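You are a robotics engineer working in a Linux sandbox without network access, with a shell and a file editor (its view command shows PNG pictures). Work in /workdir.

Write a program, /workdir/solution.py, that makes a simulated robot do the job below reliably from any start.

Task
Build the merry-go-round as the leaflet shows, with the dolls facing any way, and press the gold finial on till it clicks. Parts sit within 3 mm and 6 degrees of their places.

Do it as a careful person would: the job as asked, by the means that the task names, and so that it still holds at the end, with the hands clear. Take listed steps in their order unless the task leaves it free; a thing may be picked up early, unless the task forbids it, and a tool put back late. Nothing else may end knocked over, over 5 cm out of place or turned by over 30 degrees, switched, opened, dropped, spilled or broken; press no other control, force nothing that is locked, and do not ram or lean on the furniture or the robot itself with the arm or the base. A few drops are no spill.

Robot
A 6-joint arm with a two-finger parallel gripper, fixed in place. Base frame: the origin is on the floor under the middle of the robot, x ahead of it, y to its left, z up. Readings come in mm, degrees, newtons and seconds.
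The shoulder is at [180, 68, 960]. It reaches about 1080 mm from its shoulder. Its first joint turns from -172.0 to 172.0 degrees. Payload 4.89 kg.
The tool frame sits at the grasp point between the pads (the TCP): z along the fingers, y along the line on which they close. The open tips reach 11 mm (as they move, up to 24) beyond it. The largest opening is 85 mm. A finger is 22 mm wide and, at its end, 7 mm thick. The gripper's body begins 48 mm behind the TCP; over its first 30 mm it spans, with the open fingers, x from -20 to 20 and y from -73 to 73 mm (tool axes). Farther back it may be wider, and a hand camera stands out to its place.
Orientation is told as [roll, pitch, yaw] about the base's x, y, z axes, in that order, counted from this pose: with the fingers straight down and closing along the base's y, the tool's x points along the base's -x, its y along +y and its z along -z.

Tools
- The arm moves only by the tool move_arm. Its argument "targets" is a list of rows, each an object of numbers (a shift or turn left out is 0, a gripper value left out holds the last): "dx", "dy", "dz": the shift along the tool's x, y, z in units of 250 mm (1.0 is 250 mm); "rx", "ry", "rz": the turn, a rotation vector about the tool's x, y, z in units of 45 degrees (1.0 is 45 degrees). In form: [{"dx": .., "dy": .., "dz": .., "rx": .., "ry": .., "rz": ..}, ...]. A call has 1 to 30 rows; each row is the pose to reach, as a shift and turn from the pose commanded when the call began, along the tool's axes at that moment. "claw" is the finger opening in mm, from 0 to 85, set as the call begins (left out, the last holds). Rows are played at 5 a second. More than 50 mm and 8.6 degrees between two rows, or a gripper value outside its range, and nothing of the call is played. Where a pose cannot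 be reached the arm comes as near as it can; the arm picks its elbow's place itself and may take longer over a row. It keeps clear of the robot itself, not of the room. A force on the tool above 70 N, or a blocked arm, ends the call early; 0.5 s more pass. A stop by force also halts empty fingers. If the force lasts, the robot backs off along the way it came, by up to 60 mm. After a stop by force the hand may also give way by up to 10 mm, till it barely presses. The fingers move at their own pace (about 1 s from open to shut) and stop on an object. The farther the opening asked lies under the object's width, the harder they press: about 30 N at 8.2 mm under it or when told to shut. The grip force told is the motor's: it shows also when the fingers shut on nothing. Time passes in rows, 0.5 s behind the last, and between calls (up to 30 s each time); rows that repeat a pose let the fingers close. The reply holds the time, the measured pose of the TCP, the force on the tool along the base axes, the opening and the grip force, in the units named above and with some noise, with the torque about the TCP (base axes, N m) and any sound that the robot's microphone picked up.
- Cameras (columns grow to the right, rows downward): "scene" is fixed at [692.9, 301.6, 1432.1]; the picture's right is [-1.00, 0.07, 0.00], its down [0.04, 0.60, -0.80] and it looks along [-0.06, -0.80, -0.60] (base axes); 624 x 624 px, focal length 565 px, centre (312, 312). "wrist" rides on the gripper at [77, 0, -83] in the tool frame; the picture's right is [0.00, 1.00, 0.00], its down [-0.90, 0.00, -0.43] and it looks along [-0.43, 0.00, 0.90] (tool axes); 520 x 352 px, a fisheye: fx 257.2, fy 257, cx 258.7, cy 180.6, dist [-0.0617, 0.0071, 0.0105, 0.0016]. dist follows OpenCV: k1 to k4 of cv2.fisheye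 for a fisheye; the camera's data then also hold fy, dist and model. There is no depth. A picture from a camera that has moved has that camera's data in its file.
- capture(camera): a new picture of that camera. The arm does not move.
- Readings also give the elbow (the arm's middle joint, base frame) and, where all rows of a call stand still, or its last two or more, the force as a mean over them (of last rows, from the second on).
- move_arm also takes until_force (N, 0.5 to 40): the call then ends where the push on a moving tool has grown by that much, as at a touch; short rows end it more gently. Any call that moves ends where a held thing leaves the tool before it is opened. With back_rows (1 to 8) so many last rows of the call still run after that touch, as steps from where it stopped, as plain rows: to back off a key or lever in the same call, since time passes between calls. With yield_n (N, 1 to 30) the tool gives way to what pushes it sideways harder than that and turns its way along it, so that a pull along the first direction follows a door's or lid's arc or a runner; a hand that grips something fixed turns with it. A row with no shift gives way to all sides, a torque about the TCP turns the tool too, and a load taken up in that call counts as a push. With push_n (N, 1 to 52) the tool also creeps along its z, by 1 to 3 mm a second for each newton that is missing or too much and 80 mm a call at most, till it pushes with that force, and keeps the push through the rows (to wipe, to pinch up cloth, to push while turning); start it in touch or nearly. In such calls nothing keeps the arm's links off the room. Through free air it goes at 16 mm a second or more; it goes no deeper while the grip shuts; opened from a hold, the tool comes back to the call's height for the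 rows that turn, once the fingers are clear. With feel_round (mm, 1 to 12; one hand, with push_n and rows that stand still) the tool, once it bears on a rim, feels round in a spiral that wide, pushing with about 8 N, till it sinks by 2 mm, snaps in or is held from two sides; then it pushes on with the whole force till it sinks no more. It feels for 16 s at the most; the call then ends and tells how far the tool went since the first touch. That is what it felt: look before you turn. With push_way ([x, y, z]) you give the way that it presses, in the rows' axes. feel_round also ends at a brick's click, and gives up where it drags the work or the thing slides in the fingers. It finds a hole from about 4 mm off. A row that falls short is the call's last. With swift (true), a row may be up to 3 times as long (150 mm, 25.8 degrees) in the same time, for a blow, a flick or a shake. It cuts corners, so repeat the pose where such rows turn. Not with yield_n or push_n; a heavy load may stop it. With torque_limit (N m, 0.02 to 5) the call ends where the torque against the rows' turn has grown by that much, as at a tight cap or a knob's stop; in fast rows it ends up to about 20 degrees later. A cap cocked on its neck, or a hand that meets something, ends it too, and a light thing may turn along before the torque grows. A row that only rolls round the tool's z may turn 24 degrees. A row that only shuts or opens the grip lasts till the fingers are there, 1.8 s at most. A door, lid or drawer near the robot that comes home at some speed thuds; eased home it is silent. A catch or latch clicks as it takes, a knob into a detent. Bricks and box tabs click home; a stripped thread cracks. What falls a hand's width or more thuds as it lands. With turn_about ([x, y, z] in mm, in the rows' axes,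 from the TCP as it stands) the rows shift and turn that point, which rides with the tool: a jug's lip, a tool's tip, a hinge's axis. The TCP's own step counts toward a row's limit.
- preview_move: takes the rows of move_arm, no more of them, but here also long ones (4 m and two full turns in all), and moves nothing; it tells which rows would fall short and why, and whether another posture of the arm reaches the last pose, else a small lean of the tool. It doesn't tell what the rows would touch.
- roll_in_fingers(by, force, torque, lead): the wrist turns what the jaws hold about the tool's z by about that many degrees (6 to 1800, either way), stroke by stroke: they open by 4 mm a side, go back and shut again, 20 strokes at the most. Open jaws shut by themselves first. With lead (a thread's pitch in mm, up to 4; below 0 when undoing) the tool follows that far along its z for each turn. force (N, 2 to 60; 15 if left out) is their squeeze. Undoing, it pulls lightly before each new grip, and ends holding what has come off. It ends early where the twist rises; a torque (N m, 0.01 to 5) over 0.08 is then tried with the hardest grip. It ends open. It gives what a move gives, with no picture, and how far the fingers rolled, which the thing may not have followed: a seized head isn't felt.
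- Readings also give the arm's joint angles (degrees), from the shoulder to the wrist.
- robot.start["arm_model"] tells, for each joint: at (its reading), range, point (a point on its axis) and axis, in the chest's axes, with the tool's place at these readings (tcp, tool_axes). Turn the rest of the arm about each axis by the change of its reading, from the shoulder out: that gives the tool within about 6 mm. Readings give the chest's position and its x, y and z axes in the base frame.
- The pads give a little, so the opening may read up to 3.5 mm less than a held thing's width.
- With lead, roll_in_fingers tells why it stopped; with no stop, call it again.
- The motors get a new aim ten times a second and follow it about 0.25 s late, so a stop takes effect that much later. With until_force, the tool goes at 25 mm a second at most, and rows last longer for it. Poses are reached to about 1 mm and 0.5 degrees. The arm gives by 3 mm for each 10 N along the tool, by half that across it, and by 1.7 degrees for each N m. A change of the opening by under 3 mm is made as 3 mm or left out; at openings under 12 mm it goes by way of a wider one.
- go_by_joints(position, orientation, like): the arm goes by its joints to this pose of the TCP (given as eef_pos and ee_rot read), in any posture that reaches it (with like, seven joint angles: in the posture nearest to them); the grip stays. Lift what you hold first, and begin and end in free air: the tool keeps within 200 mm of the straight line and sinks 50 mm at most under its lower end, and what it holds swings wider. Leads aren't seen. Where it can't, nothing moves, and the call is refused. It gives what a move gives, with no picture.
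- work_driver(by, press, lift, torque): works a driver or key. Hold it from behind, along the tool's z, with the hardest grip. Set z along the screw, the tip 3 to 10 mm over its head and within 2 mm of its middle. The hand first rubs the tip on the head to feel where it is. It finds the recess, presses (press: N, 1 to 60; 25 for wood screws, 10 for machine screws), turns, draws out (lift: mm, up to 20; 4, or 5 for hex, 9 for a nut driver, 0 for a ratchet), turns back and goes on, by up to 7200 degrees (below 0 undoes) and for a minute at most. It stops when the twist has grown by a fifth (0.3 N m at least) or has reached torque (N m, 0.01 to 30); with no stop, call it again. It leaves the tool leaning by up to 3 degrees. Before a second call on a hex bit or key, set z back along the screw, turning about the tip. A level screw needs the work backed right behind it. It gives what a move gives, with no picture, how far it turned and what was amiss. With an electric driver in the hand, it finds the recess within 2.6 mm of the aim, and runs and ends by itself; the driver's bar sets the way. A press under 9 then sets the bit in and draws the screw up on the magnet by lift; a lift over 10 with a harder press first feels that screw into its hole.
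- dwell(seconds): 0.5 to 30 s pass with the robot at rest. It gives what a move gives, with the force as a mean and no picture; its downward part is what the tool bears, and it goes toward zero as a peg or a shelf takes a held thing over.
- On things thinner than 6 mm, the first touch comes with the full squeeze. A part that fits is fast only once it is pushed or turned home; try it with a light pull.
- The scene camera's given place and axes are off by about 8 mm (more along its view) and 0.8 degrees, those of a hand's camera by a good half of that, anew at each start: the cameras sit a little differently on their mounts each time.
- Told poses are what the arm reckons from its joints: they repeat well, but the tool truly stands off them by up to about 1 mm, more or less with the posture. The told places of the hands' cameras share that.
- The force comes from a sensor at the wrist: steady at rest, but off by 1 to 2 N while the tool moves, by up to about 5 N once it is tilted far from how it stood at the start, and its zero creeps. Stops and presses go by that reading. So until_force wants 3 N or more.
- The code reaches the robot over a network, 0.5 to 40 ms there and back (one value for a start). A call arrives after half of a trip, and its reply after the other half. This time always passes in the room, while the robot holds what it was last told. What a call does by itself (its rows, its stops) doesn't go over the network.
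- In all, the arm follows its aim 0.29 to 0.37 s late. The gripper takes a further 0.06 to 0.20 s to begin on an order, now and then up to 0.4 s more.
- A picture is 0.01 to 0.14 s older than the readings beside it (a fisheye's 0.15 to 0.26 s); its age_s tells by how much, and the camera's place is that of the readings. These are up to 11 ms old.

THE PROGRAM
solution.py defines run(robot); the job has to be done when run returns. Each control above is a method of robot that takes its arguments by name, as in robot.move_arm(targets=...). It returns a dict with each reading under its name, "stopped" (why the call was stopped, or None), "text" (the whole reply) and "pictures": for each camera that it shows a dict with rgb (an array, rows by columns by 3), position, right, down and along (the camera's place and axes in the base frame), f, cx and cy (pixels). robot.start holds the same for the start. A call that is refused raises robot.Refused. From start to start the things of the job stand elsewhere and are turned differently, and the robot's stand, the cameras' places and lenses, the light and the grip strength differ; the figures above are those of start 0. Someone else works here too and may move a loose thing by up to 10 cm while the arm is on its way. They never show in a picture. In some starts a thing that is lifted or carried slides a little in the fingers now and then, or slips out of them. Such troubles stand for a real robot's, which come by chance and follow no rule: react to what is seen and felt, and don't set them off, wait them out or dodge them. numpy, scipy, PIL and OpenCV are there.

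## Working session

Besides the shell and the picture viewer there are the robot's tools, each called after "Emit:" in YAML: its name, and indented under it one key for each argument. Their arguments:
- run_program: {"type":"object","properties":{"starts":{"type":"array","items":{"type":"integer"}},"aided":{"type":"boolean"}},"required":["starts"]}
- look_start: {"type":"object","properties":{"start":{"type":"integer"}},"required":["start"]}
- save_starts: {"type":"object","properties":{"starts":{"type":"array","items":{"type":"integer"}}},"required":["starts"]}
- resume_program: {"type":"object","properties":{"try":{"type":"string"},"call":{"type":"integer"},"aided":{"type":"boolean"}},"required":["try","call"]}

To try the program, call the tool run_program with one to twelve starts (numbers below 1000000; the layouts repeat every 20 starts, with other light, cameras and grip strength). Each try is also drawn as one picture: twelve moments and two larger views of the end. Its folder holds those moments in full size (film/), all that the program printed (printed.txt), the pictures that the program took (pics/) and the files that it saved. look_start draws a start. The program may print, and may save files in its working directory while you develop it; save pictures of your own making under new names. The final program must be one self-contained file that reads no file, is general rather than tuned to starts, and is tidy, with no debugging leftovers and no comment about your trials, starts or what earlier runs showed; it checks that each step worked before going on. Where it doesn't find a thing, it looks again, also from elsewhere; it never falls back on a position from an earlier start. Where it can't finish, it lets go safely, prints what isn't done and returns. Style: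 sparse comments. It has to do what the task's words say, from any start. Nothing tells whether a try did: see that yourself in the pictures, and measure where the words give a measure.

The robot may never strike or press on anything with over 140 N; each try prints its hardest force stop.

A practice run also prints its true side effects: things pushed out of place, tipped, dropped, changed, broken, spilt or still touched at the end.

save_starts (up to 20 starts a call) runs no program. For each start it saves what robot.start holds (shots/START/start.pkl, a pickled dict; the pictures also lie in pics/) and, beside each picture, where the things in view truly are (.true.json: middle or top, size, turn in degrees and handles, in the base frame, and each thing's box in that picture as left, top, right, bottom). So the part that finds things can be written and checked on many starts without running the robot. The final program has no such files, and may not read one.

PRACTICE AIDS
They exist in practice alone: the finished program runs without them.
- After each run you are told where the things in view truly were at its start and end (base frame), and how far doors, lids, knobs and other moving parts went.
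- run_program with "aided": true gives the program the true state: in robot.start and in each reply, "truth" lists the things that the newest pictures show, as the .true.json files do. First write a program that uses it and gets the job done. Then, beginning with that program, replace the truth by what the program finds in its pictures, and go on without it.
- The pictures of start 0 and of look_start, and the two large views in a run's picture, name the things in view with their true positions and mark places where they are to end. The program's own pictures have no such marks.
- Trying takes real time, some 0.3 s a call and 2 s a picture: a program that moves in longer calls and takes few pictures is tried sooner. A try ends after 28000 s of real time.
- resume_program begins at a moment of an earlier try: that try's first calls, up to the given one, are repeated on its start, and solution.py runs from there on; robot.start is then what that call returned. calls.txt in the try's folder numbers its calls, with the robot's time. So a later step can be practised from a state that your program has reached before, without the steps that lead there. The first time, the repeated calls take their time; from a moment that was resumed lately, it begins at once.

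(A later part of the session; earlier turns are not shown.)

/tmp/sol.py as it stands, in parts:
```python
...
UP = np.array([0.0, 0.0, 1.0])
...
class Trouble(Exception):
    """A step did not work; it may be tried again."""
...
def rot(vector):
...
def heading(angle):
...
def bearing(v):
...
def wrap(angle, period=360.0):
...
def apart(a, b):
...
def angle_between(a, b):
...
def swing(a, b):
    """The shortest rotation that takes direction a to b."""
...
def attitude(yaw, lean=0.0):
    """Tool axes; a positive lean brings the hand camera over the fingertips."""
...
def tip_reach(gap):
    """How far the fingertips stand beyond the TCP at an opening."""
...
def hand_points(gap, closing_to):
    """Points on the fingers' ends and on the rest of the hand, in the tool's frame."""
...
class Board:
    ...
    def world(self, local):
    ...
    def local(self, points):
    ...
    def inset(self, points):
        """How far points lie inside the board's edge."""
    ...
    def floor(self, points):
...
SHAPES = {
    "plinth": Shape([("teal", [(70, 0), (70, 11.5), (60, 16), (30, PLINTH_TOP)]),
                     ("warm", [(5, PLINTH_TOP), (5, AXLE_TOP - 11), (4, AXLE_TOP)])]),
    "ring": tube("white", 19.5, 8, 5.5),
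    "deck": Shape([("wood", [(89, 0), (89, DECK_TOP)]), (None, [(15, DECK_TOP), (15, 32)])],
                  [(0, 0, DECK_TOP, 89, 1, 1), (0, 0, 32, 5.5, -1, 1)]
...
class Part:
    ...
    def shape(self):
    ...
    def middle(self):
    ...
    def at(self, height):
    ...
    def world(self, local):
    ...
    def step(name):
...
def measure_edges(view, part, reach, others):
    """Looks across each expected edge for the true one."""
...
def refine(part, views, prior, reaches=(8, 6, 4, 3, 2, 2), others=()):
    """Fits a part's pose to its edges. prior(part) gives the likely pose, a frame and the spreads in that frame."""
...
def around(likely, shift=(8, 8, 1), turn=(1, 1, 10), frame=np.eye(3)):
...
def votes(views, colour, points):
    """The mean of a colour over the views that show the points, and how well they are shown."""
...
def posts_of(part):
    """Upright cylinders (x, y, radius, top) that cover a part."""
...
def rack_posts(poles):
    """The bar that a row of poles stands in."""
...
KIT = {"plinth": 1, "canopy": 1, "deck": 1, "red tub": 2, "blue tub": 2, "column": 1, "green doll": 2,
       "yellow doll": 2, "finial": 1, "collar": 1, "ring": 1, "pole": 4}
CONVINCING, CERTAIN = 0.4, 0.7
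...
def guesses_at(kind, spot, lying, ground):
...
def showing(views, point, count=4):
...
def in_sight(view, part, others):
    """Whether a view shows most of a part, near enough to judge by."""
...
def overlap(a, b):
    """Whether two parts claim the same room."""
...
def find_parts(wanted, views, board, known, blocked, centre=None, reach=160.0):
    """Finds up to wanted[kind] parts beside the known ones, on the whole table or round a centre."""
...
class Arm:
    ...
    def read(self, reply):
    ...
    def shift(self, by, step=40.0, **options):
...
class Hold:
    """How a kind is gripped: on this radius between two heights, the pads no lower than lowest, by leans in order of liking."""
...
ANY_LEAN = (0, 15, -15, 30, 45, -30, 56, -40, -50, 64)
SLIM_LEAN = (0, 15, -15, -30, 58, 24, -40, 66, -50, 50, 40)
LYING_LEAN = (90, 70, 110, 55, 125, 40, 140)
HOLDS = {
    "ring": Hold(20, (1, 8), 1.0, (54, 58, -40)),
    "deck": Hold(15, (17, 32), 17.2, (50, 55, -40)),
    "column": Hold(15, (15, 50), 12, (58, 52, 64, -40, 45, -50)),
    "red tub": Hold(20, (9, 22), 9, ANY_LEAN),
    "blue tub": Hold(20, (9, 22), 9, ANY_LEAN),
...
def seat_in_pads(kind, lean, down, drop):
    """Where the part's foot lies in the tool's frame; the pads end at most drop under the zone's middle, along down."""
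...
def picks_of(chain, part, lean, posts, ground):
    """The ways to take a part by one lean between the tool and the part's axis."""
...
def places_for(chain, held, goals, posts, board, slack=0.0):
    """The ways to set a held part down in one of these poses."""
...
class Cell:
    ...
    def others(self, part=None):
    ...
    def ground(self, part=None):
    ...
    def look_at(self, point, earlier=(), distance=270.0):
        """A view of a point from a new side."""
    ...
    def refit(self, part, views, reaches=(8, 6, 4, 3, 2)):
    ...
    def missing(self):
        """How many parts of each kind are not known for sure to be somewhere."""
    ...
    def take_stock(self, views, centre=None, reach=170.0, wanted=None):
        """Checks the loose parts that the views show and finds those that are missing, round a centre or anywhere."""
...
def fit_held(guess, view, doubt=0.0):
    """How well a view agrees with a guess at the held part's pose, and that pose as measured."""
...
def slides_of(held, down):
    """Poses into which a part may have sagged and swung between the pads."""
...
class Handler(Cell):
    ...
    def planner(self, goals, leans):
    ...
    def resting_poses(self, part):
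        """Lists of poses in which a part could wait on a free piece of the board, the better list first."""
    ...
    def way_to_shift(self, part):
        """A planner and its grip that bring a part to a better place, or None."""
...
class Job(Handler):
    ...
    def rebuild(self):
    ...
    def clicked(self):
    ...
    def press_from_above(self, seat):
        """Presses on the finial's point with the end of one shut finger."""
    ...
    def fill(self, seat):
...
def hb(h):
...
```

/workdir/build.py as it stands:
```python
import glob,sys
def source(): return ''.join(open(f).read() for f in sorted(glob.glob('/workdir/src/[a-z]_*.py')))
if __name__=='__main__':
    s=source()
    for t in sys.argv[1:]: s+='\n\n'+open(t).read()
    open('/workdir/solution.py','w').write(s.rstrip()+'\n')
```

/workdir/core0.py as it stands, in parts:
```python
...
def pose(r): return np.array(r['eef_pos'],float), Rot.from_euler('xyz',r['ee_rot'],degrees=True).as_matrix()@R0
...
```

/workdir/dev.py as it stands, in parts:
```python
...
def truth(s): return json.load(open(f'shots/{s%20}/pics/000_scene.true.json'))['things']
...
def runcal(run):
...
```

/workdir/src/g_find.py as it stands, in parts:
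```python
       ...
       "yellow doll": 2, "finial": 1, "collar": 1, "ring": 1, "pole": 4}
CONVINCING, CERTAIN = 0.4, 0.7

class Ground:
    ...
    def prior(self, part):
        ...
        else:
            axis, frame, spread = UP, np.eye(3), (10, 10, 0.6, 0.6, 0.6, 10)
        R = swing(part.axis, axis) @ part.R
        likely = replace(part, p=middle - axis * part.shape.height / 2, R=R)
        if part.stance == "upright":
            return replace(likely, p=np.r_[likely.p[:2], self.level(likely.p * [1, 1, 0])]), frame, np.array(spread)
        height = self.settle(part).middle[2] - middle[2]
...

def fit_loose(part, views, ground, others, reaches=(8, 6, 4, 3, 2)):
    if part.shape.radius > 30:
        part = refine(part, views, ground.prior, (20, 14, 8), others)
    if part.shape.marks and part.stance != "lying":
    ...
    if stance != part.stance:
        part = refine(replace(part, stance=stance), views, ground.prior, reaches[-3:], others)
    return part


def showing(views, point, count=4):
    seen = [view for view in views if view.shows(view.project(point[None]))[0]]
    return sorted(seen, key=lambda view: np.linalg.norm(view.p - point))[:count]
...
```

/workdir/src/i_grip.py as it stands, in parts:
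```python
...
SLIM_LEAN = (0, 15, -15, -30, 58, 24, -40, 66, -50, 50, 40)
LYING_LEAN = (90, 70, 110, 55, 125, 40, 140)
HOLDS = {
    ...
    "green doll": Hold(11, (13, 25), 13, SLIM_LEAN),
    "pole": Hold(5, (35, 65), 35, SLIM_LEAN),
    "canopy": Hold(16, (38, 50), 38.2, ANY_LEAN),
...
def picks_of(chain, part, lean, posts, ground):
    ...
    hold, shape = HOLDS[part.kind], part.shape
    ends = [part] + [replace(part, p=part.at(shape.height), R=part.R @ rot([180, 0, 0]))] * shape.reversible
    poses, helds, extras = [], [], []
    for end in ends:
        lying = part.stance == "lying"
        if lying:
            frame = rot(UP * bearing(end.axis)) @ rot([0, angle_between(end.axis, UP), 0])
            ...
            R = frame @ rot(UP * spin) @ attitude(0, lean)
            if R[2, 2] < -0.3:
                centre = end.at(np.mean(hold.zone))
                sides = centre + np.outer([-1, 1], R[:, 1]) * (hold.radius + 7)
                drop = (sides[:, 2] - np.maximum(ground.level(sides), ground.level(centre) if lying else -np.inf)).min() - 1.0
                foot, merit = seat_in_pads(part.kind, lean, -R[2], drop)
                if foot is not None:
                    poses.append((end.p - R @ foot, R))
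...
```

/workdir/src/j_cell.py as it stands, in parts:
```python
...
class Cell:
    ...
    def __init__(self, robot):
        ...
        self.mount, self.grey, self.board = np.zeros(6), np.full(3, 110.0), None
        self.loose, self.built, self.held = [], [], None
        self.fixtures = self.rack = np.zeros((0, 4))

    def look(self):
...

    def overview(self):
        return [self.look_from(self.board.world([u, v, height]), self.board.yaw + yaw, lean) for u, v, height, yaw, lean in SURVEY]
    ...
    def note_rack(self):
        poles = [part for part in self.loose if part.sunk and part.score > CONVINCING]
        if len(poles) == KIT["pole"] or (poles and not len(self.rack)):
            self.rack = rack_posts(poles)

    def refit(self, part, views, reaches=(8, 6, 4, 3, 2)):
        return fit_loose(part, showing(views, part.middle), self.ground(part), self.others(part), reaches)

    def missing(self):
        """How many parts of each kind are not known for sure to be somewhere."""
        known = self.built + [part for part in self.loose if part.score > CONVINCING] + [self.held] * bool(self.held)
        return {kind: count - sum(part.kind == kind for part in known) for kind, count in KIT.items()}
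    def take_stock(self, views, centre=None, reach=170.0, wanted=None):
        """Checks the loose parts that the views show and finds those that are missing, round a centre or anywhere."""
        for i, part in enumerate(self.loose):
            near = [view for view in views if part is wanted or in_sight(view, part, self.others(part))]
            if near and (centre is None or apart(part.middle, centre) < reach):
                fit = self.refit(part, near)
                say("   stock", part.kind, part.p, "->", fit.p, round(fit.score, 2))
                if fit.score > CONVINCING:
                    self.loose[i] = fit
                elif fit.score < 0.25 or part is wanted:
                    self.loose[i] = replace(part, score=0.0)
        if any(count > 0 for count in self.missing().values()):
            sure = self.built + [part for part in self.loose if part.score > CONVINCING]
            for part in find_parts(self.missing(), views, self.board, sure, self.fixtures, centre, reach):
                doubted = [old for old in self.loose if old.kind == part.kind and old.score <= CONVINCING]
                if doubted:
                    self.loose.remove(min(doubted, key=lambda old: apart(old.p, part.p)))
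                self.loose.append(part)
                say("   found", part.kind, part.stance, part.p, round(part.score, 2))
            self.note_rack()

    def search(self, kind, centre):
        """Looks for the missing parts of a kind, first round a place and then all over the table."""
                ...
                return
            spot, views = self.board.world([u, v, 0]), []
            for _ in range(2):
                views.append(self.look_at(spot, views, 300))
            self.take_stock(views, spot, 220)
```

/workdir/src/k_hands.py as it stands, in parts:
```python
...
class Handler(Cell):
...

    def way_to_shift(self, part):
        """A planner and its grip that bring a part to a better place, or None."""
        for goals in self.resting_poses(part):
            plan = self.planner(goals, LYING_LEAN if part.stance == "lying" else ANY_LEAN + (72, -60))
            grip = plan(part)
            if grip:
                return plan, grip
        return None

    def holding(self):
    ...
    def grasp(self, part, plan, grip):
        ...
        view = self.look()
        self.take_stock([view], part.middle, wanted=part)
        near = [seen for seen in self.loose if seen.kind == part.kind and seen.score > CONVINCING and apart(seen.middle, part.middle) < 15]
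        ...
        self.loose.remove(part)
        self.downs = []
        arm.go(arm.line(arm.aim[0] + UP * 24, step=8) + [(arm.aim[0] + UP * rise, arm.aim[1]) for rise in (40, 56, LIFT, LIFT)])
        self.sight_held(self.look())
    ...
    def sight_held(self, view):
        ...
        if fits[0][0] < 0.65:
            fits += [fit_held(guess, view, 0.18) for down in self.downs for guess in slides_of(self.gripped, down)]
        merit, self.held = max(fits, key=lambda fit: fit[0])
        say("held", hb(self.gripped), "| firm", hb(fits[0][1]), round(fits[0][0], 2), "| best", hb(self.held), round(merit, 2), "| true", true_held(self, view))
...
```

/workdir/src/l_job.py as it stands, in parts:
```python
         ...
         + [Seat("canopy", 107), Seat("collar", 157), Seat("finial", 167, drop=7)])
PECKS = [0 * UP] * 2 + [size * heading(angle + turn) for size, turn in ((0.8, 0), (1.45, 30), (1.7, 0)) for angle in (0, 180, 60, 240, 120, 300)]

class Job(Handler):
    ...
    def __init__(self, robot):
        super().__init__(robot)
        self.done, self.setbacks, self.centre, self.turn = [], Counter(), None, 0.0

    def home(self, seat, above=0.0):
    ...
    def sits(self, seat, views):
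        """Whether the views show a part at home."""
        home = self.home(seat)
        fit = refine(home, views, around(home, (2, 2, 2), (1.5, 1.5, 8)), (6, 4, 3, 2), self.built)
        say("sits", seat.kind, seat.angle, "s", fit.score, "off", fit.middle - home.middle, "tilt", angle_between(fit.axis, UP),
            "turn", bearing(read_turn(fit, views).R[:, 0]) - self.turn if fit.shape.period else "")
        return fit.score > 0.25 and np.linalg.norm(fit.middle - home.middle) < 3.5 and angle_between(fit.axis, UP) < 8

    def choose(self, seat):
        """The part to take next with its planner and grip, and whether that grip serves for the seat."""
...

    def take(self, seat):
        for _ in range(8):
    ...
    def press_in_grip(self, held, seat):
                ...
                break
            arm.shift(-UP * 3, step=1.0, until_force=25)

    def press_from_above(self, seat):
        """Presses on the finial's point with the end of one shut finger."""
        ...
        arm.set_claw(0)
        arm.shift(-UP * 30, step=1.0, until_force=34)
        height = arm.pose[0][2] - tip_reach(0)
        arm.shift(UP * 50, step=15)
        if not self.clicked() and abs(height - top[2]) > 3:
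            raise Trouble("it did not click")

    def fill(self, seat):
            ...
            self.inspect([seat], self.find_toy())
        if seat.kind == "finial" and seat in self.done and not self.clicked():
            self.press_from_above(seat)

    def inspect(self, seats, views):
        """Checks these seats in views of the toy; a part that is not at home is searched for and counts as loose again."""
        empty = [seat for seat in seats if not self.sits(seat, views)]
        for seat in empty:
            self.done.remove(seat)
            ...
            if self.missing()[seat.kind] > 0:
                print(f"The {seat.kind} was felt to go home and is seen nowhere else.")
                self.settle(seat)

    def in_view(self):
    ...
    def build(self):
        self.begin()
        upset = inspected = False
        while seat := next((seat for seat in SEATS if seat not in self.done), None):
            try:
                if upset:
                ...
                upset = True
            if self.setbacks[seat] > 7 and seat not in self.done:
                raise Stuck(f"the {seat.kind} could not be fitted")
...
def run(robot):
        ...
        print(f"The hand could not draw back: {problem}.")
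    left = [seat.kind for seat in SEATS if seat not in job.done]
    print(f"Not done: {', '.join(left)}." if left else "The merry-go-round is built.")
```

View /workdir/v/a.png

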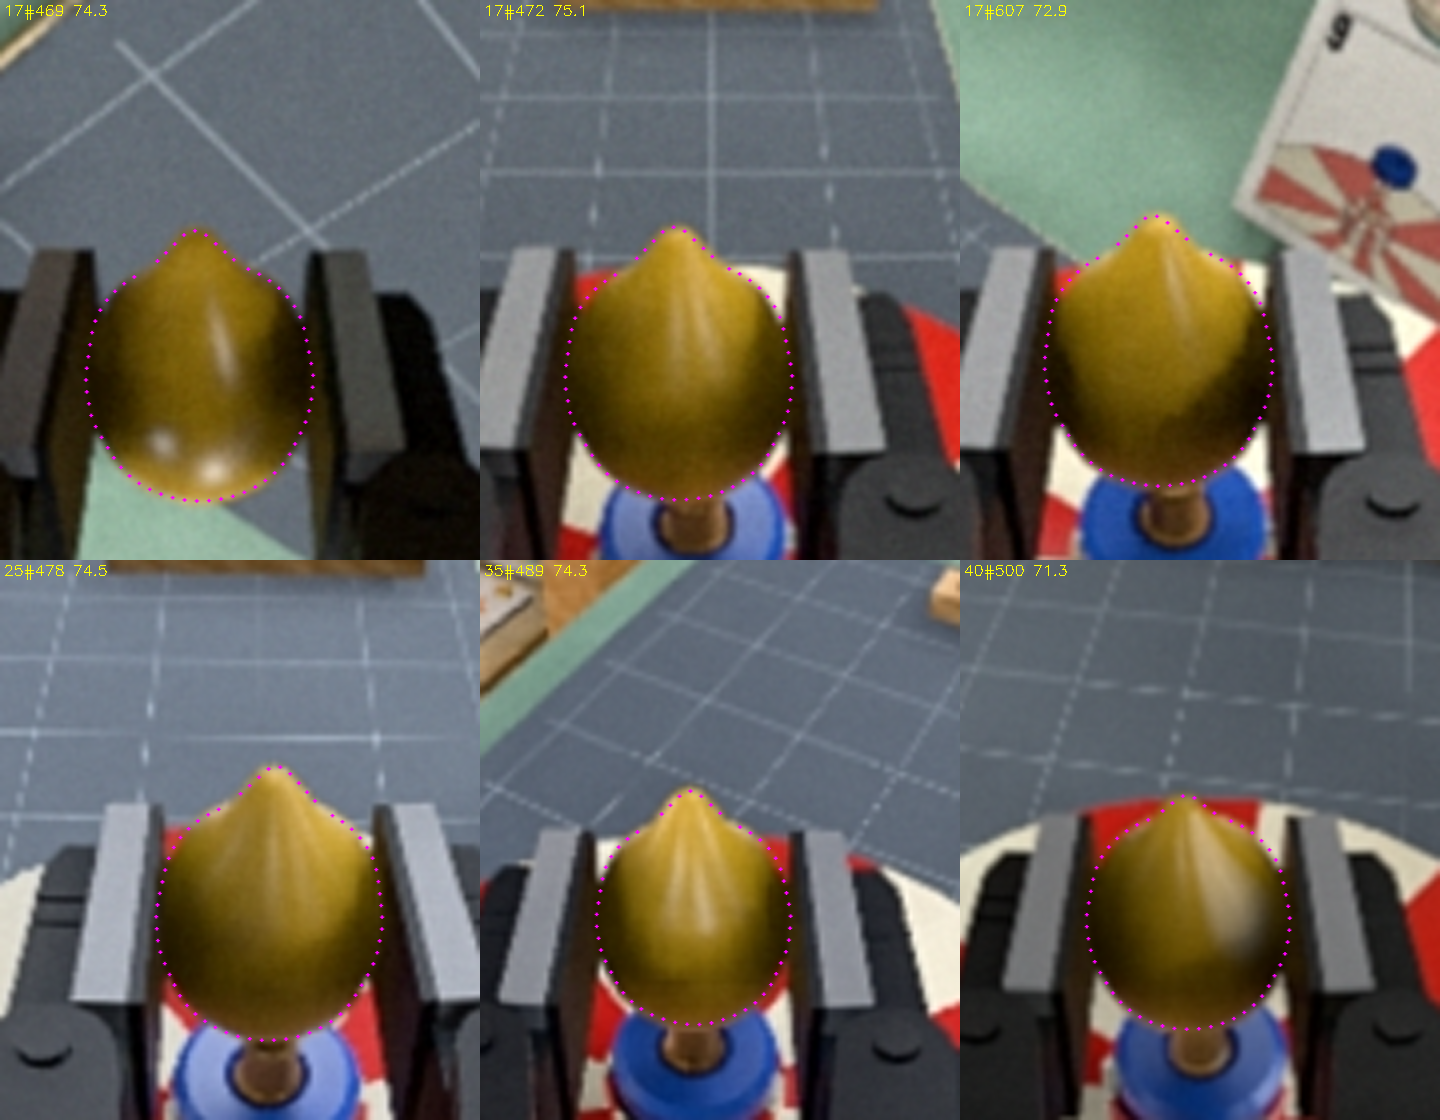

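```bash
cd /workdir && cat > /tmp/a.py <<'E'
from dev import *
import collections
def filled(part, views):
    radius, height = part.shape.pieces[0][1][-1]
    core = part.shape.skins[0][::3] * [0.6, 0.6, 0.6] + UP * 0.2 * height
    return votes(views, part.shape.colour, part.world(core))[0].mean()
def hollow(part, views):
    edges = [e for e in (measure_edges(v, part, 3, ()) for v in views) if e]
    rim = np.concatenate([(good > 0)[~outer] for _, _, _, good, outer in edges])
    return len(rim), rim.mean() if len(rim) else -1
D=collections.defaultdict(list);H=[]
for s in (17,25,27,30,31,33,35,38,39,40,41,46):
    vs,b=runcal(f'015_start{s}'); V=[vs[n] for n in vs if n<=14]
    t=time.time(); parts=find_parts(KIT,V,b,[],np.array([[0,0,1,0.]]))
    for p in parts:
        W=showing(V,p.middle); D[p.kind].append((round(float(filled(p,W)),2),round(float(p.score),2)))
        if 'tub' in p.kind: H.append(hollow(p,W))
for k in D: print(k,sorted(D[k])[:5], 'minscore',sorted(x[1] for x in D[k])[:4])
print(sorted((round(float(h),2),n) for n,h in H)[:20])
j=jobat('015_start33',534); p=[q for q in j.loose if q.kind=='pole'][0]; vs,b=runcal('015_start33'); print(filled(p,[vs[n] for n in (529,531,534)]))
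E
./py /tmp/a.py; ls runs/011*/pics | tail -3; ls runs | head -30 | tr '\n' ' '
```

```text
canopy [(0.96, 0.82), (0.96, 0.86), (0.97, 0.85), (0.97, 0.86), (0.97, 0.86)] minscore [0.82, 0.84, 0.85, 0.86]
plinth [(0.89, 0.88), (0.9, 0.78), (0.9, 0.82), (0.91, 0.72), (0.91, 0.78)] minscore [0.72, 0.78, 0.78, 0.78]
deck [(0.84, 0.62), (0.99, 0.87), (1.0, 0.65), (1.0, 0.71), (1.0, 0.72)] minscore [0.62, 0.65, 0.71, 0.72]
red tub [(0.88, 0.63), (0.92, 0.85), (0.96, 0.73), (0.98, 0.81), (0.98, 0.82)] minscore [0.63, 0.73, 0.81, 0.81]
blue tub [(1.04, 0.86), (1.05, 0.83), (1.05, 0.84), (1.05, 0.85), (1.05, 0.88)] minscore [0.78, 0.79, 0.8, 0.8]
green doll [(0.39, 0.62), (0.39, 0.8), (0.39, 0.8), (0.41, 0.77), (0.43, 0.58)] minscore [0.58, 0.62, 0.71, 0.71]
collar [(0.81, 0.73), (0.95, 0.67), (0.99, 0.72), (0.99, 0.74), (1.0, 0.68)] minscore [0.65, 0.66, 0.67, 0.68]
column [(0.81, 0.81), (0.94, 0.92), (0.98, 0.83), (1.11, 0.85), (1.19, 0.89)] minscore [0.79, 0.81, 0.83, 0.85]
finial [(0.84, 0.8), (0.87, 0.58), (0.95, 0.75), (0.96, 0.8), (0.96, 0.81)] minscore [0.58, 0.59, 0.7, 0.75]
yellow doll [(0.5, 0.64), (0.53, 0.58), (0.57, 0.6), (0.64, 0.57), (0.71, 0.73)] minscore [0.57, 0.58, 0.58, 0.6]
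pole [(0.43, 0.77), (0.44, 0.71), (0.46, 0.82), (0.48, 0.74), (0.48, 0.81)] minscore [0.68, 0.7, 0.71, 0.71]
ring [(0.98, 0.84), (0.99, 0.77), (1.0, 0.68), (1.0, 0.74), (1.0, 0.76)] minscore [0.68, 0.74, 0.76, 0.77]
[(1.0, 14), (1.0, 34), (1.0, 35), (1.0, 38), (1.0, 40), (1.0, 43), (1.0, 47), (1.0, 48), (1.0, 49), (1.0, 49), (1.0, 50), (1.0, 50), (1.0, 50), (1.0, 51), (1.0, 53), (1.0, 53), (1.0, 53), (1.0, 53), (1.0, 53), (1.0, 54)]
0.7355885350157081
441_wrist.png
445_wrist.json
445_wrist.png
002_start14 003_start0 004_start0 004_start1 004_start2 004_start3 004_start4 004_start6 005_start0 005_start1 005_start11 005_start12 005_start14 005_start16 005_start18 005_start3 005_start4 005_start8 006_start0 007_start0 008_start0 009_start0 010_start0 011_start0 012_start0 012_start1 012_start4 012_start8 013_start1 014_start22 
```

```bash
cd /workdir && cat > /tmp/e.py <<'E'
from ed import sub
# --- finding
sub('g_find','CONVINCING, CERTAIN = 0.4, 0.7','CONVINCING, SURE, CERTAIN = 0.4, 0.54, 0.7')
sub('g_find','''        else:
            axis, frame, spread = UP, np.eye(3), (10, 10, 0.6, 0.6, 0.6, 10)
        R = swing(part.axis, axis) @ part.R
        likely = replace(part, p=middle - axis * part.shape.height / 2, R=R)
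''','''        else:
            axis, frame, spread = UP, np.eye(3), (10, 10, 0.6, 0.6, 0.6, 10)
        likely = replace(part, p=middle - axis * part.shape.height / 2, R=swing(part.axis, axis) @ part.R)
''')
sub('g_find','''def fit_loose(part, views, ground, others, reaches=(8, 6, 4, 3, 2)):
    if part.shape.radius > 30:
''','''def upside_down(part):
    return replace(part, p=part.at(part.shape.height), R=part.R @ rot([180, 0, 0]))


def shows_bottom(tub, views, others):
    """Whether a tub that was fitted the right way up lacks its opening."""
    edges = [measure_edges(view, tub, 3, others) for view in views]
    rim = [hit for edge in edges if edge for hit in edge[3][~edge[4]] > 0]
    return len(rim) > 12 and np.mean(rim) < 0.35


def fit_loose(part, views, ground, others, reaches=(8, 6, 4, 3, 2)):
    if part.stance != "lying" and part.axis[2] < 0:
        part = upside_down(part)
    if part.shape.radius > 30:
''')
sub('g_find','''        part = refine(replace(part, stance=stance), views, ground.prior, reaches[-3:], others)
    return part
''','''        part = refine(replace(part, stance=stance), views, ground.prior, reaches[-3:], others)
    if part.kind.endswith("tub") and stance != "lying" and shows_bottom(part, views, others):
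        part = upside_down(part)
        part = refine(part, views, around(part, (1, 1, 0.5), (0.5, 0.5, 1)), reaches[-1:], others)
    return part
''')
# --- grips
sub('i_grip','LYING_LEAN = (90, 70, 110, 55, 125, 40, 140)','POLE_LEAN = (-15, -30, 0, 58, -40, 15, 66, -50, 50, 24, 40)\nLYING_LEAN = (90, -90, 70, 110, -70, -110, 55, 125, -125, -55, 40, 140, -140, -40)')
sub('i_grip','"pole": Hold(5, (35, 65), 35, SLIM_LEAN)','"pole": Hold(5, (35, 65), 35, POLE_LEAN)')
sub('i_grip','''    ends = [part] + [replace(part, p=part.at(shape.height), R=part.R @ rot([180, 0, 0]))] * shape.reversible
    poses, helds, extras = [], [], []
    for end in ends:
        lying = part.stance == "lying"
        if lying:''','''    poses, helds, extras, lying = [], [], [], part.stance == "lying"
    for end in [part] + [upside_down(part)] * shape.reversible:
        centre = end.at(np.mean(hold.zone))
        if lying:''')
sub('i_grip','''            if R[2, 2] < -0.3:
                centre = end.at(np.mean(hold.zone))
                sides = centre + np.outer([-1, 1], R[:, 1]) * (hold.radius + 7)
                drop = (sides[:, 2] - np.maximum(ground.level(sides), ground.level(centre) if lying else -np.inf)).min() - 1.0
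                foot, merit = seat_in_pads(part.kind, lean, -R[2], drop)
''','''            if R[2, 2] > -0.3:
                continue
            # Beside a step in the floor the fingers may go down into the gap or stay above the step.
            sides = centre + np.array([[-1, 1]] * 2)[..., None] * R[:, 1] * (hold.radius + np.array([7, 18])[:, None, None])
            levels = np.maximum(ground.level(sides), ground.level(centre) if lying else -np.inf)
            for level in levels[:1 + (levels[1] > levels[0]).any()]:
                foot, merit = seat_in_pads(part.kind, lean, -R[2], (sides[0, :, 2] - level).min() - 1.0)
''')
# --- cell
sub('j_cell','''    def overview(self):''','''    def look_round(self, point, count=3, distance=270.0):
        views = []
        for _ in range(count):
            views.append(self.look_at(point, views, distance))
        return views

    def overview(self):''')
sub('j_cell','''        if len(poles) == KIT["pole"] or (poles and not len(self.rack)):
            self.rack = rack_posts(poles)
''','''        if len(poles) > self.racked and not any(part.kind == "pole" for part in self.taken):
            self.rack, self.racked = rack_posts(poles), len(poles)
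''')
sub('j_cell','''        self.loose, self.built, self.held = [], [], None
        self.fixtures = self.rack = np.zeros((0, 4))
''','''        self.loose, self.built, self.taken, self.held = [], [], [], None
        self.fixtures, self.rack, self.racked = np.zeros((0, 4)), np.zeros((0, 4)), 0
''')
sub('j_cell','''    def refit(self, part, views, reaches=(8, 6, 4, 3, 2)):
        return fit_loose(part, showing(views, part.middle), self.ground(part), self.others(part), reaches)
''','''    def refit(self, part, views, enough=0.0):
        """A loose part's pose in new views; a fit that is not good enough competes with a fresh search on the spot."""
        fit = fit_loose(part, showing(views, part.middle), self.ground(part), self.others(part))
        if fit.score < enough:
            known = [other for other in self.others(part) if other.score > CONVINCING]
            for rival in find_parts(Counter([part.kind]), views, self.board, known, self.fixtures, part.middle * [1, 1, 0], part.shape.radius + 50):
                if rival.score > fit.score + 0.06:
                    return replace(rival, sunk=min(rival.sunk, part.sunk))
        return fit
''')
sub('j_cell','known = self.built + [part for part in self.loose if part.score > CONVINCING] + [self.held]','known = self.built + [part for part in self.loose if part.score > SURE] + [self.held]')
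sub('j_cell','''        for i, part in enumerate(self.loose):
            near = [view for view in views if part is wanted or in_sight(view, part, self.others(part))]
            if near and (centre is None or apart(part.middle, centre) < reach):
                fit = self.refit(part, near)
''','''        for i, part in enumerate(self.loose):
            chief = part.kind == wanted and apart(part.middle, centre) < 10
            near = [view for view in views if chief or in_sight(view, part, self.others(part))]
            if near and (centre is None or apart(part.middle, centre) < reach):
                fit = self.refit(part, near, CERTAIN if chief else SURE)
''')
sub('j_cell','''                    self.loose[i] = fit
                elif fit.score < 0.25 or part is wanted:''','''                    self.loose[i] = replace(fit, score=max(fit.score, part.score * (apart(fit.middle, part.middle) < 5)))
                elif fit.score < 0.25 or chief:''')
sub('j_cell','''            sure = self.built + [part for part in self.loose if part.score > CONVINCING]
            for part in find_parts(self.missing(), views, self.board, sure, self.fixtures, centre, reach):
                doubted = [old for old in self.loose if old.kind == part.kind and old.score <= CONVINCING]
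                if doubted:
                    self.loose.remove(min(doubted, key=lambda old: apart(old.p, part.p)))
                self.loose.append(part)
''','''            sure = self.built + [part for part in self.loose if part.score > SURE]
            for part in find_parts(self.missing(), views, self.board, sure, self.fixtures, centre, reach):
                doubted = [old for old in self.loose if old.kind == part.kind and old.score <= SURE]
                self.loose.append(part)
                if len(doubted) > self.missing()[part.kind] - (part.score <= SURE) or any(overlap(old, part) for old in doubted):
                    self.loose.remove(min(doubted + [part], key=lambda old: old.score - overlap(old, part)))
''')
sub('j_cell','''            spot, views = self.board.world([u, v, 0]), []
            for _ in range(2):
                views.append(self.look_at(spot, views, 300))
            self.take_stock(views, spot, 220)
''','''            spot = self.board.world([u, v, 0])
            self.take_stock(self.look_round(spot, 2, 300), spot, 220)
''')
E
cat ed.py; ./py /tmp/e.py
```

```text
def sub(f,a,b,n=1):
    p='/workdir/src/'+f+'.py'; s=open(p).read()
    assert s.count(a)==n,(f,s.count(a),a[:80])
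    open(p,'w').write(s.replace(a,b))
```

```bash
cd /workdir && cat > /tmp/e.py <<'E'
from ed import sub
sub('j_cell','''        poles = [part for part in self.loose if part.sunk and part.score > CONVINCING]
        if len(poles) > self.racked and not any(part.kind == "pole" for part in self.taken):
            self.rack, self.racked = rack_posts(poles), len(poles)
''','''        poles = [part for part in self.loose if part.sunk and part.score > SURE]
        if poles and self.rack_full:
            self.rack = rack_posts(poles)

    def note(self, part):
        """Enters a find; it may take the place of a more doubtful one."""
        doubted = [old for old in self.loose if old.kind == part.kind and old.score <= SURE]
        same = [old for old in doubted if overlap(old, part)]
        self.loose.append(part)
        if same or len(doubted) + (part.score <= SURE) > self.missing()[part.kind]:
            self.loose.remove(min((same or doubted) + [part], key=lambda old: (old.score, apart(old.p, part.p))))
''')
sub('j_cell','''        self.loose, self.built, self.taken, self.held = [], [], [], None
        self.fixtures, self.rack, self.racked = np.zeros((0, 4)), np.zeros((0, 4)), 0
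''','''        self.loose, self.built, self.held = [], [], None
        self.fixtures, self.rack, self.rack_full = np.zeros((0, 4)), np.zeros((0, 4)), True
''')
sub('j_cell','''                doubted = [old for old in self.loose if old.kind == part.kind and old.score <= SURE]
                self.loose.append(part)
                if len(doubted) > self.missing()[part.kind] - (part.score <= SURE) or any(overlap(old, part) for old in doubted):
                    self.loose.remove(min(doubted + [part], key=lambda old: old.score - overlap(old, part)))
''','''                self.note(part)
''')
sub('j_cell','''    def search(self, kind, centre):''','''    def examine(self, part):
        self.take_stock(self.look_round(part.middle, distance=240), part.middle, wanted=part.kind)

    def search(self, kind, centre):''')
# --- hands
sub('k_hands','''    def way_to_shift(self, part):
        """A planner and its grip that bring a part to a better place, or None."""
        for goals in self.resting_poses(part):
            plan = self.planner(goals, LYING_LEAN if part.stance == "lying" else ANY_LEAN + (72, -60))
            grip = plan(part)
            if grip:
                return plan, grip
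        return None
''','''    def way_to_shift(self, part, without=()):
        """A planner and its grip that bring a part to a better place, or None."""
        toppled = part.stance == "lying" or (part.axis[2] < 0 and not part.shape.reversible)
        for goals in self.resting_poses(part):
            plan = self.planner(goals, LYING_LEAN if toppled else ANY_LEAN + (72, -60))
            grip = plan(part, without)
            if grip:
                return plan, grip
        return None

    def in_the_way(self, part, plan):
        """The fewest neighbours that have to go before a part can be taken."""
        def room(other):
            return apart(other.middle, part.middle) - other.shape.radius

        beside = sorted((other for other in self.loose if other is not part and room(other) < 150), key=room)
        for free in (plan, self.way_to_shift):
            if beside and free(part, beside):
                for other in beside[::-1]:
                    rest = [kept for kept in beside if kept is not other]
                    beside = rest if rest and free(part, rest) else beside
                return beside
        return []
''')
sub('k_hands','self.take_stock([view], part.middle, wanted=part)','self.take_stock([view], part.middle, wanted=part.kind)')
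sub('k_hands','''        self.downs = []
        arm.go''','''        self.downs, self.rack_full = [], self.rack_full and not part.sunk
        arm.go''')
sub('k_hands','''            fits += [fit_held(guess, view, 0.18) for down in self.downs for guess in slides_of(self.gripped, down)]
''','''            slid = [fit_held(guess, view, 0.18) for down in self.downs for guess in slides_of(self.gripped, down)]
            fits += [fit for fit in slid if fit[1].score > SURE]
''')
# --- job
sub('l_job','''PECKS = [0 * UP] * 2 + [size * heading(angle + turn) for size, turn in ((0.8, 0), (1.45, 30), (1.7, 0)) for angle in (0, 180, 60, 240, 120, 300)]''',
'''PECKS = [0 * UP] + [0.38 * np.sqrt(i) * heading(137.5 * i) for i in range(27)]''')
sub('l_job','''        views = []
        for _ in range(3):
            views.append(self.look_at(self.centre + UP * 50, views, 290))
''','''        views = self.look_round(self.centre + UP * 50, distance=290)
''')
sub('l_job','''        home = self.home(seat)
        fit = refine(home, views, around(home, (2, 2, 2), (1.5, 1.5, 8)), (6, 4, 3, 2), self.built)
''','''        home = self.home(seat)
        fit = refine(home, views, around(home, (0.6, 0.6, 0.6), (0.4, 0.4, 3)), (3, 2, 2), self.built)
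        if fit.score < SURE:
            fit = refine(home, views, around(home, (2, 2, 2), (1.5, 1.5, 8)), (6, 4, 3, 2), self.built)
''')
a=open('/workdir/src/l_job.py').read(); i=a.index('    def choose('); k=a.index('    def take(')
a=a[:i]+'''    def candidates(self, kind):
        """The loose parts of a kind, the sure ones if there are any, the nearest first."""
        parts = [part for part in self.loose if part.kind == kind and part.score > CONVINCING]
        return sorted([part for part in parts if part.score > SURE] or parts, key=lambda part: apart(part.p, self.arm.chain.points[0]))

    def choose(self, seat):
        """The part to take next with its planner and grip, and whether that grip serves for the seat."""
        plan = self.planner(self.goals(seat), HOLDS[seat.kind].leans)
        for examined in (False, True):
            if not any(part.score > SURE for part in self.candidates(seat.kind)):
                self.search(seat.kind, next((part.middle for part in self.loose if part.kind == seat.kind), None))
            parts, options = self.candidates(seat.kind), []
            if not parts:
                self.setbacks[seat] += 2
                raise Trouble("it is not to be found")
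            for part in parts:
                grip = plan(part)
                options += [(part, plan, grip, True)] if grip else []
                if grip and grip.cost < 16:
                    break
            if options:
                return min(options, key=lambda option: option[2].cost)
            if not examined:
                self.examine(parts[0])
        for part in itertools.chain(parts, itertools.chain.from_iterable(self.in_the_way(part, plan) for part in parts)):
            way = self.way_to_shift(part)
            if way:
                return (part, *way, False)
        raise Trouble("the hand cannot get at it")

'''+a[k:]
open('/workdir/src/l_job.py','w').write(a)
sub('l_job','''        empty = [seat for seat in seats if not self.sits(seat, views)]
''','''        empty = [seat for seat in seats if not self.sits(seat, views) and not self.sits(seat, self.look_round(self.home(seat).middle, 2))]
''')
sub('l_job','''                print(f"The {seat.kind} was felt to go home and is seen nowhere else.")
''','''                print(f"The {seat.kind} was felt to go home and is seen nowhere else.")
                self.loose = [part for part in self.loose if part.kind != seat.kind or part.score > SURE]
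''')
E
./py /tmp/e.py; cat > /tmp/a.py <<'E'
from dev import *
j=jobat('015_start30',492)
p=[q for q in j.loose if q.kind=='finial'][0]
t=time.time(); g=j.planner(j.goals(SEATS[-1]),HOLDS['finial'].leans)(p); print(g and (g.cost,hb(g.held),g.opening,g.pose[0]),time.time()-t)
j=jobat('015_start38',138); vs,b=runcal('015_start38')
p=[q for q in j.loose if q.kind=='red tub'][0]; print(p.stance,p.score)
t=time.time(); j.take_stock([vs[140]],p.middle,wanted='red tub'); print(time.time()-t)
p=[q for q in j.loose if q.kind=='red tub'][0]; print(p.stance,p.score,p.middle,angle_between(p.axis,UP))
seat=SEATS[4]; plan=j.planner(j.goals(seat),HOLDS[seat.kind].leans)
t=time.time(); g=plan(p); print(g and (g.cost,hb(g.held),g.opening,g.pose[0]),time.time()-t)
t=time.time(); print(j.way_to_shift(p) is not None,time.time()-t)
t=time.time(); print([(o.kind,o.p) for o in j.in_the_way(p,plan)],time.time()-t)
j=jobat('015_start33',534); vs,b=runcal('015_start33'); V=[vs[n] for n in (529,531,534)]
for s in SEATS[1:15]: j.sits(s,V)
E
./py /tmp/a.py
```

```text
(np.float64(13.992153746917264), 'foot[-12.9  -0.   24.6] lean72.0 s0.77', np.float64(44.4), array([ 344.52, -827.72,  774.19])) 0.3180568218231201
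lying 0.48977749082678307
   stock red tub [ 809.61 -262.08  763.73] -> [ 826.27 -265.72  746.86] 0.86
   stock pole [ 786.9  -294.36  748.25] -> [ 790.14 -293.54  748.23] 0.66
   stock pole [ 724.97 -229.71  748.34] -> [ 725.94 -230.34  748.23] 0.68
   stock pole [ 755.4  -262.84  748.24] -> [ 757.43 -262.72  748.22] 0.59
   stock pole [ 819.28 -325.66  748.22] -> [ 821.49 -325.73  748.23] 0.62
0.21120619773864746
leaning 0.8585804775386914 [ 829.48 -262.53  756.88] 24.333919089661748
(np.float64(10.34857245476975), 'foot[-2.  -0.  31.3] lean-0.0 s0.86', np.int64(58), array([ 836.81, -255.48,  774.53])) 0.6087329387664795
True 0.24317598342895508
[('pole', array([ 790.14, -293.54,  748.23]))] 2.6429362297058105
sits deck 0.0 s 0.75 off [ 0.01  0.03 -0.9 ] tilt 0.07 turn 44.51
sits column 0.0 s 0.58 off [-0.08  0.29 -0.57] tilt 0.19 turn 0.5
sits red tub 0 s 0.47 off [ 0.23  0.29 -0.74] tilt 0.31 turn 
sits red tub 180 s 0.44 off [ 0.38  0.02 -0.97] tilt 0.52 turn 
sits blue tub 90 s 0.74 off [ 0.53  0.35 -1.02] tilt 0.03 turn 
sits blue tub 270 s 0.67 off [ 0.26  0.36 -0.63] tilt 0.09 turn 
sits yellow doll 0 s 0.59 off [ 0.09  0.78 -0.54] tilt 0.07 turn 
sits yellow doll 180 s 0.65 off [ 0.06 -0.18 -0.49] tilt 0.12 turn 
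sits green doll 90 s 0.8 off [ 0.04  0.4  -0.53] tilt 0.08 turn 
sits green doll 270 s 0.75 off [ 0.58  0.69 -0.79] tilt 0.17 turn 
sits pole 135 s 0.65 off [ 0.21 -0.17 -0.82] tilt 0.41 turn 
sits pole 45 s 0.71 off [ 0.13 -0.37 -0.39] tilt 0.25 turn 
sits pole 225 s 0.64 off [-0.14  0.48 -0.73] tilt 0.42 turn 
sits pole 315 s 0.62 off [-0.29  0.4  -0.69] tilt 0.22 turn 
```

```bash
cd /workdir && cat > /tmp/e.py <<'E'
from ed import sub
sub('l_job','''        self.done, self.setbacks, self.centre, self.turn = [], Counter(), None, 0.0
''','''        self.done, self.setbacks, self.centre, self.turn, self.pressed = [], Counter(), None, 0.0, False

    def pending(self):
        return [seat for seat in SEATS if seat not in self.done or (seat.kind == "finial" and not self.pressed)]
''')
sub('l_job','''        home = self.home(seat)
        fit = refine(home, views, around(home, (0.6''','''        home = self.home(seat, seat.drop if seat.kind == "finial" and not self.pressed else 0.0)
        fit = refine(home, views, around(home, (0.6''')
sub('l_job','''            arm.shift(-UP * 3, step=1.0, until_force=25)
''','''            arm.shift(-UP * 3, step=1.0, until_force=25)
        self.pressed = self.clicked()
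''')
sub('l_job','''        arm.shift(-UP * 30, step=1.0, until_force=34)
        height = arm.pose[0][2] - tip_reach(0)
        arm.shift(UP * 50, step=15)
        if not self.clicked() and abs(height - top[2]) > 3:
            raise Trouble("it did not click")
''','''        met = arm.shift(-UP * 34, step=1.0, until_force=34)
        self.pressed = self.clicked() or (met and abs(arm.pose[0][2] - tip_reach(0) - top[2]) < 2.5)
        arm.shift(UP * 50, step=15)
        if not self.pressed:
            raise Trouble("it did not click")
''')
sub('l_job','''        if seat.kind == "finial" and seat in self.done and not self.clicked():
            self.press_from_above(seat)
''','')
sub('l_job','''        while seat := next((seat for seat in SEATS if seat not in self.done), None):
            try:''','''        while self.pending():
            seat = self.pending()[0]
            try:''')
sub('l_job','''                    inspected = False
                    self.fill(seat)
''','''                    inspected = False
                    (self.press_from_above if seat in self.done else self.fill)(seat)
''')
sub('l_job','if self.setbacks[seat] > 7 and seat not in self.done:','if self.setbacks[seat] > 7 and seat in self.pending():')
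sub('l_job','''    left = [seat.kind for seat in SEATS if seat not in job.done]
''','''    left = [seat.kind for seat in job.pending()]
''')
E
./py /tmp/e.py; cat > /tmp/a.py <<'E'
from dev import *
import collections
D=collections.defaultdict(list)
for s in range(20):
    b=true_board(s); print(s,b.centre[:2],end='; ')
    for o in truth(s):
        D[o['name']].append(b.local(np.array(o['centre']))[:2])
print()
for k in D: a=np.array(D[k]); print(k,len(a),a.min(0),a.max(0))
E
./py /tmp/a.py
```

```text
0 [ 640.  -478.3]; 1 [ 498.  -478.3]; 2 [ 463.  -513.3]; 3 [ 463.  -371.3]; 4 [ 533.  -513.3]; 5 [ 569.  -548.3]; 6 [ 533.  -442.3]; 7 [ 640.  -407.3]; 8 [ 569.  -478.3]; 9 [ 498.  -477.3]; 10 [ 640.  -477.3]; 11 [ 498.  -407.3]; 12 [ 463.  -442.3]; 13 [ 498.  -478.3]; 14 [ 640.  -477.3]; 15 [ 498.  -407.3]; 16 [ 463.  -371.3]; 17 [ 604.  -513.3]; 18 [ 463.  -513.3]; 19 [ 498.  -407.3]; 
bearing ring 20 [ 339.2 -168.5] [438.9  168.79]
round deck 20 [-267.5    25.95] [-186.89  144.04]
striped centre column 20 [ 323.64 -159.31] [473.55 148.28]
red tub 40 [-446.4  -183.35] [-194.67  178.69]
yellow peg doll 40 [ -58.9  -119.71] [297.48 168.79]
canopy pole 80 [-386.29  -15.06] [-384.88  120.7 ]
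blue tub 40 [-325.48 -121.13] [ 47.87 -68.8 ]
green peg doll 40 [ -48.3  -163.55] [443.14 150.4 ]
striped canopy 20 [185.05  25.95] [249.4   82.52]
```

```bash
cd /workdir && cat > t_cover.py <<'E'
"""t_cover.py RUN N COUNT SEED: random lone parts; is there a plan or a shift?"""
from dev import *
import sys
run,n,count,seed=sys.argv[1],int(sys.argv[2]),int(sys.argv[3]),int(sys.argv[4])
j=jobat(run,n); rng=np.random.default_rng(seed); res=Counter()
CASES=[(k,'up') for k in KIT if k!='plinth']+[(k,'lying') for k in ('column','red tub','green doll','pole','pole','finial','finial')]+[('red tub','inv')]
for it in range(count):
    kind,st=CASES[it%len(CASES)]; seat=[s for s in SEATS if s.kind==kind][-1]; j.done=SEATS[:SEATS.index(seat)]; j.rebuild(); j.loose=[]; sh=SHAPES[kind]
    while True:
        uv=rng.uniform([-490,-195],[490,200]); spot=j.board.world([*uv,0]); 
        if sh.radius>30 and j.board.inset(spot)<20: continue
        if rng.random()<0.6 and sh.radius<30 and abs(j.board.inset(spot))>35: continue
        g=guesses_at(kind,spot,st=='lying',j.ground()); p=g[rng.integers(len(g))]; p=replace(p,score=.8,sunk=0.)
        if st=='lying':
            if np.ptp(j.board.floor(p.world(np.vstack(sh.skins))))>0 and (kind!='pole' or rng.random()<.7) and j.board.inset(spot)<0 and p.middle[2]>j.board.z-8+sh.radius+.5: continue
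        if st=='inv': p=upside_down(p)
        posts=j.posts(); q=posts_of(p)
        if (np.linalg.norm(posts[:,None,:2]-q[:,:2],axis=-1)-posts[:,None,2]-q[:,2])[posts[:,3]<j.board.z+70].min()>12 and apart(p.middle,j.centre)>100+sh.radius: break
    j.loose=[p]; t=time.time()
    plan=j.planner(j.goals(seat),HOLDS[kind].leans)
    r='direct' if plan(p) else 'shift' if j.way_to_shift(p) else 'NONE'
    res[kind,st,r]+=1
    if r=='NONE':
        d=np.linalg.norm(j.fixtures[:,:2]-p.middle[:2],axis=1)-j.fixtures[:,2]
        print(kind,st,p.stance,uv.round(),'dir',round(bearing(p.axis)-j.board.yaw),'reach',round(apart(p.p,j.arm.chain.points[0])),'fix',round(d.min()),'inset',round(float(j.board.inset(spot))),flush=True)
print({k:v for k,v in sorted(res.items()) if k[2]!='direct'},sum(res.values()))
E
(./py t_cover.py 015_start30 492 228 1 > /tmp/c1.txt &  ./py t_cover.py 015_start38 138 228 2 > /tmp/c2.txt; wait); cat /tmp/c1.txt /tmp/c2.txt
```

```text
column lying lying [-466.   71.] dir 225 reach 985 fix 397 inset -36
red tub inv upright [   0. -165.] dir 45 reach 587 fix 371 inset 5
finial up upright [-43. 157.] dir 135 reach 912 fix 47 inset 13
column lying lying [421. 150.] dir 165 reach 967 fix 55 inset 9
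pole lying lying [-417. -168.] dir 155 reach 720 fix 496 inset 2
red tub inv upright [407.  55.] dir 45 reach 869 fix 85 inset 23
finial lying lying [-154.  197.] dir 165 reach 963 fix 60 inset -27
red tub inv upright [-455. -177.] dir 45 reach 776 fix 529 inset -25
pole lying lying [-429.  136.] dir 255 reach 1046 fix 342 inset 1
red tub inv upright [202. 155.] dir 45 reach 911 fix 60 inset 15
green doll lying lying [-180.  194.] dir 195 reach 975 fix 87 inset -24
pole lying lying [414. 114.] dir 175 reach 939 fix 63 inset 16
pole lying lying [-19. -67.] dir 155 reach 665 fix 272 inset 103
red tub inv upright [  99. -156.] dir 45 reach 592 fix 366 inset 14
pole lying lying [-178.  193.] dir 175 reach 960 fix 85 inset -23
red tub inv upright [318. -17.] dir 45 reach 771 fix 198 inset 112
red tub inv upright [-149.   33.] dir 45 reach 811 fix 182 inset 137
ring up upright [185. 171.] dir 135 reach 925 fix 43 inset -1
pole lying lying [399. 149.] dir 215 reach 989 fix 77 inset 21
red tub inv upright [-401. -167.] dir 45 reach 749 fix 485 inset 3
pole lying lying [314. 155.] dir 295 reach 967 fix 64 inset 15
red tub inv upright [196.  18.] dir 45 reach 776 fix 196 inset 152
{('column', 'lying', 'NONE'): 2, ('finial', 'lying', 'NONE'): 1, ('finial', 'lying', 'shift'): 6, ('finial', 'up', 'NONE'): 1, ('green doll', 'lying', 'NONE'): 1, ('green doll', 'lying', 'shift'): 1, ('pole', 'lying', 'NONE'): 7, ('pole', 'lying', 'shift'): 14, ('red tub', 'inv', 'NONE'): 9, ('red tub', 'inv', 'shift'): 3, ('ring', 'up', 'NONE'): 1} 228
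pole lying lying [401. 185.] dir 175 reach 979 fix 82 inset -15
red tub inv upright [395. 147.] dir 45 reach 926 fix 81 inset 23
red tub inv upright [-314.  -74.] dir 45 reach 621 fix 300 inset 96
red tub inv upright [299. 187.] dir 45 reach 916 fix 72 inset -17
pole lying lying [ 435. -178.] dir 215 reach 738 fix 278 inset -8
red tub inv upright [ 101. -165.] dir 45 reach 515 fix 388 inset 5
pole lying lying [-446.  116.] dir 255 reach 880 fix 279 inset -16
red tub inv upright [387.  19.] dir 45 reach 813 fix 122 inset 43
red tub inv upright [ 298. -147.] dir 45 reach 627 fix 305 inset 23
red tub inv upright [481. -48.] dir 45 reach 820 fix 142 inset -51
red tub inv upright [-355. -107.] dir 45 reach 608 fix 349 inset 63
red tub inv upright [-228.   23.] dir 45 reach 687 fix 177 inset 147
ring up upright [ 184. -174.] dir 135 reach 541 fix 402 inset -4
red tub inv upright [ 308. -163.] dir 45 reach 620 fix 313 inset 7
{('finial', 'lying', 'shift'): 3, ('green doll', 'lying', 'shift'): 5, ('pole', 'lying', 'NONE'): 3, ('pole', 'lying', 'shift'): 19, ('red tub', 'inv', 'NONE'): 10, ('red tub', 'inv', 'shift'): 2, ('ring', 'up', 'NONE'): 1} 228
```

```bash
cd /workdir && cat > /tmp/a.py <<'E'
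from dev import *
def case(run,n,kind,st,uv,d):
    j=jobat(run,n); seat=[s for s in SEATS if s.kind==kind][-1]; j.done=SEATS[:SEATS.index(seat)]; j.rebuild(); j.loose=[]; sh=SHAPES[kind]
    spot=j.board.world([*uv,0]); g=guesses_at(kind,spot,st=='lying',j.ground())
    p=min(g,key=lambda q:abs(wrap(bearing(q.axis)-j.board.yaw-d))); p=replace(p,score=.8,sunk=0.)
    if st=='inv': p=upside_down(p)
    j.loose=[p]; print(kind,st,uv,'z',round(p.middle[2]-j.board.z,1),end=': ')
    for lean in LYING_LEAN:
        pk=picks_of(j.arm.chain,p,lean,j.posts([p]),j.ground(p))
        if pk:
            g=min(pk,key=lambda g:g.cost); print(lean,len(pk),g.held.p.round(),[len(places_for(j.arm.chain,g.held,goals,j.posts([p]),j.board)) for goals in j.resting_poses(p)],end=' | ')
    print()
A=('015_start30',492)
case(*A,'red tub','inv',(196,18),0); case(*A,'red tub','inv',(99,-156),0)
for uv,d in (((-417,-168),155),((-429,136),255),((414,114),175),((-19,-67),155),((399,149),215),((314,155),295),((-178,193),175)): case(*A,'pole','lying',uv,d)
case(*A,'column','lying',(-466,71),225);case(*A,'column','lying',(421,150),165)
E
./py /tmp/a.py
```

```text
red tub inv (196, 18) z 11.0: 
red tub inv (99, -156) z 11.0: 
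pole lying (-417, -168) z -3.0: 
pole lying (-429, 136) z -3.0: 
pole lying (414, 114) z 5.0: 
pole lying (-19, -67) z 5.0: 
pole lying (399, 149) z 5.0: 
pole lying (314, 155) z 5.0: 
pole lying (-178, 193) z -3.0: 
column lying (-466, 71) z 7.0: 
column lying (421, 150) z 15.0: 
```

```bash
cd /workdir && cat > /tmp/a.py <<'E'
from dev import *
for lean in (125,-125,140,-140,135,-135,-130,150,-150):
    R=rot([180,0,0])@attitude(0,lean)
    foot,merit=seat_in_pads('red tub',lean,-R[2],5.5)
    if foot is None: print(lean,None); continue
    p=np.array([0,0,22.])-R@foot
    f,b=hand_points(58,40)
    print(lean,foot,round(merit,2),'tcp',p,'fingers',(f@R.T+p)[:,2].min().round(1),'body',(b@R.T+p)[:,2].min().round(1),b[(b@R.T+p)[:,2].argmin()])
E
./py /tmp/a.py
```

```text
125 None
-125 None
140 None
-140 None
135 None
-135 None
-130 None
150 [-0.75  0.    4.85] 1.62 tcp [ 3.07  0.   25.82] fingers 1.0 body 28.5 [ 15.   -59.   -11.73]
-150 [ 0.75 -0.    4.85] 1.62 tcp [-3.07  0.   25.82] fingers 1.0 body 28.5 [-15.   -59.   -11.73]
```

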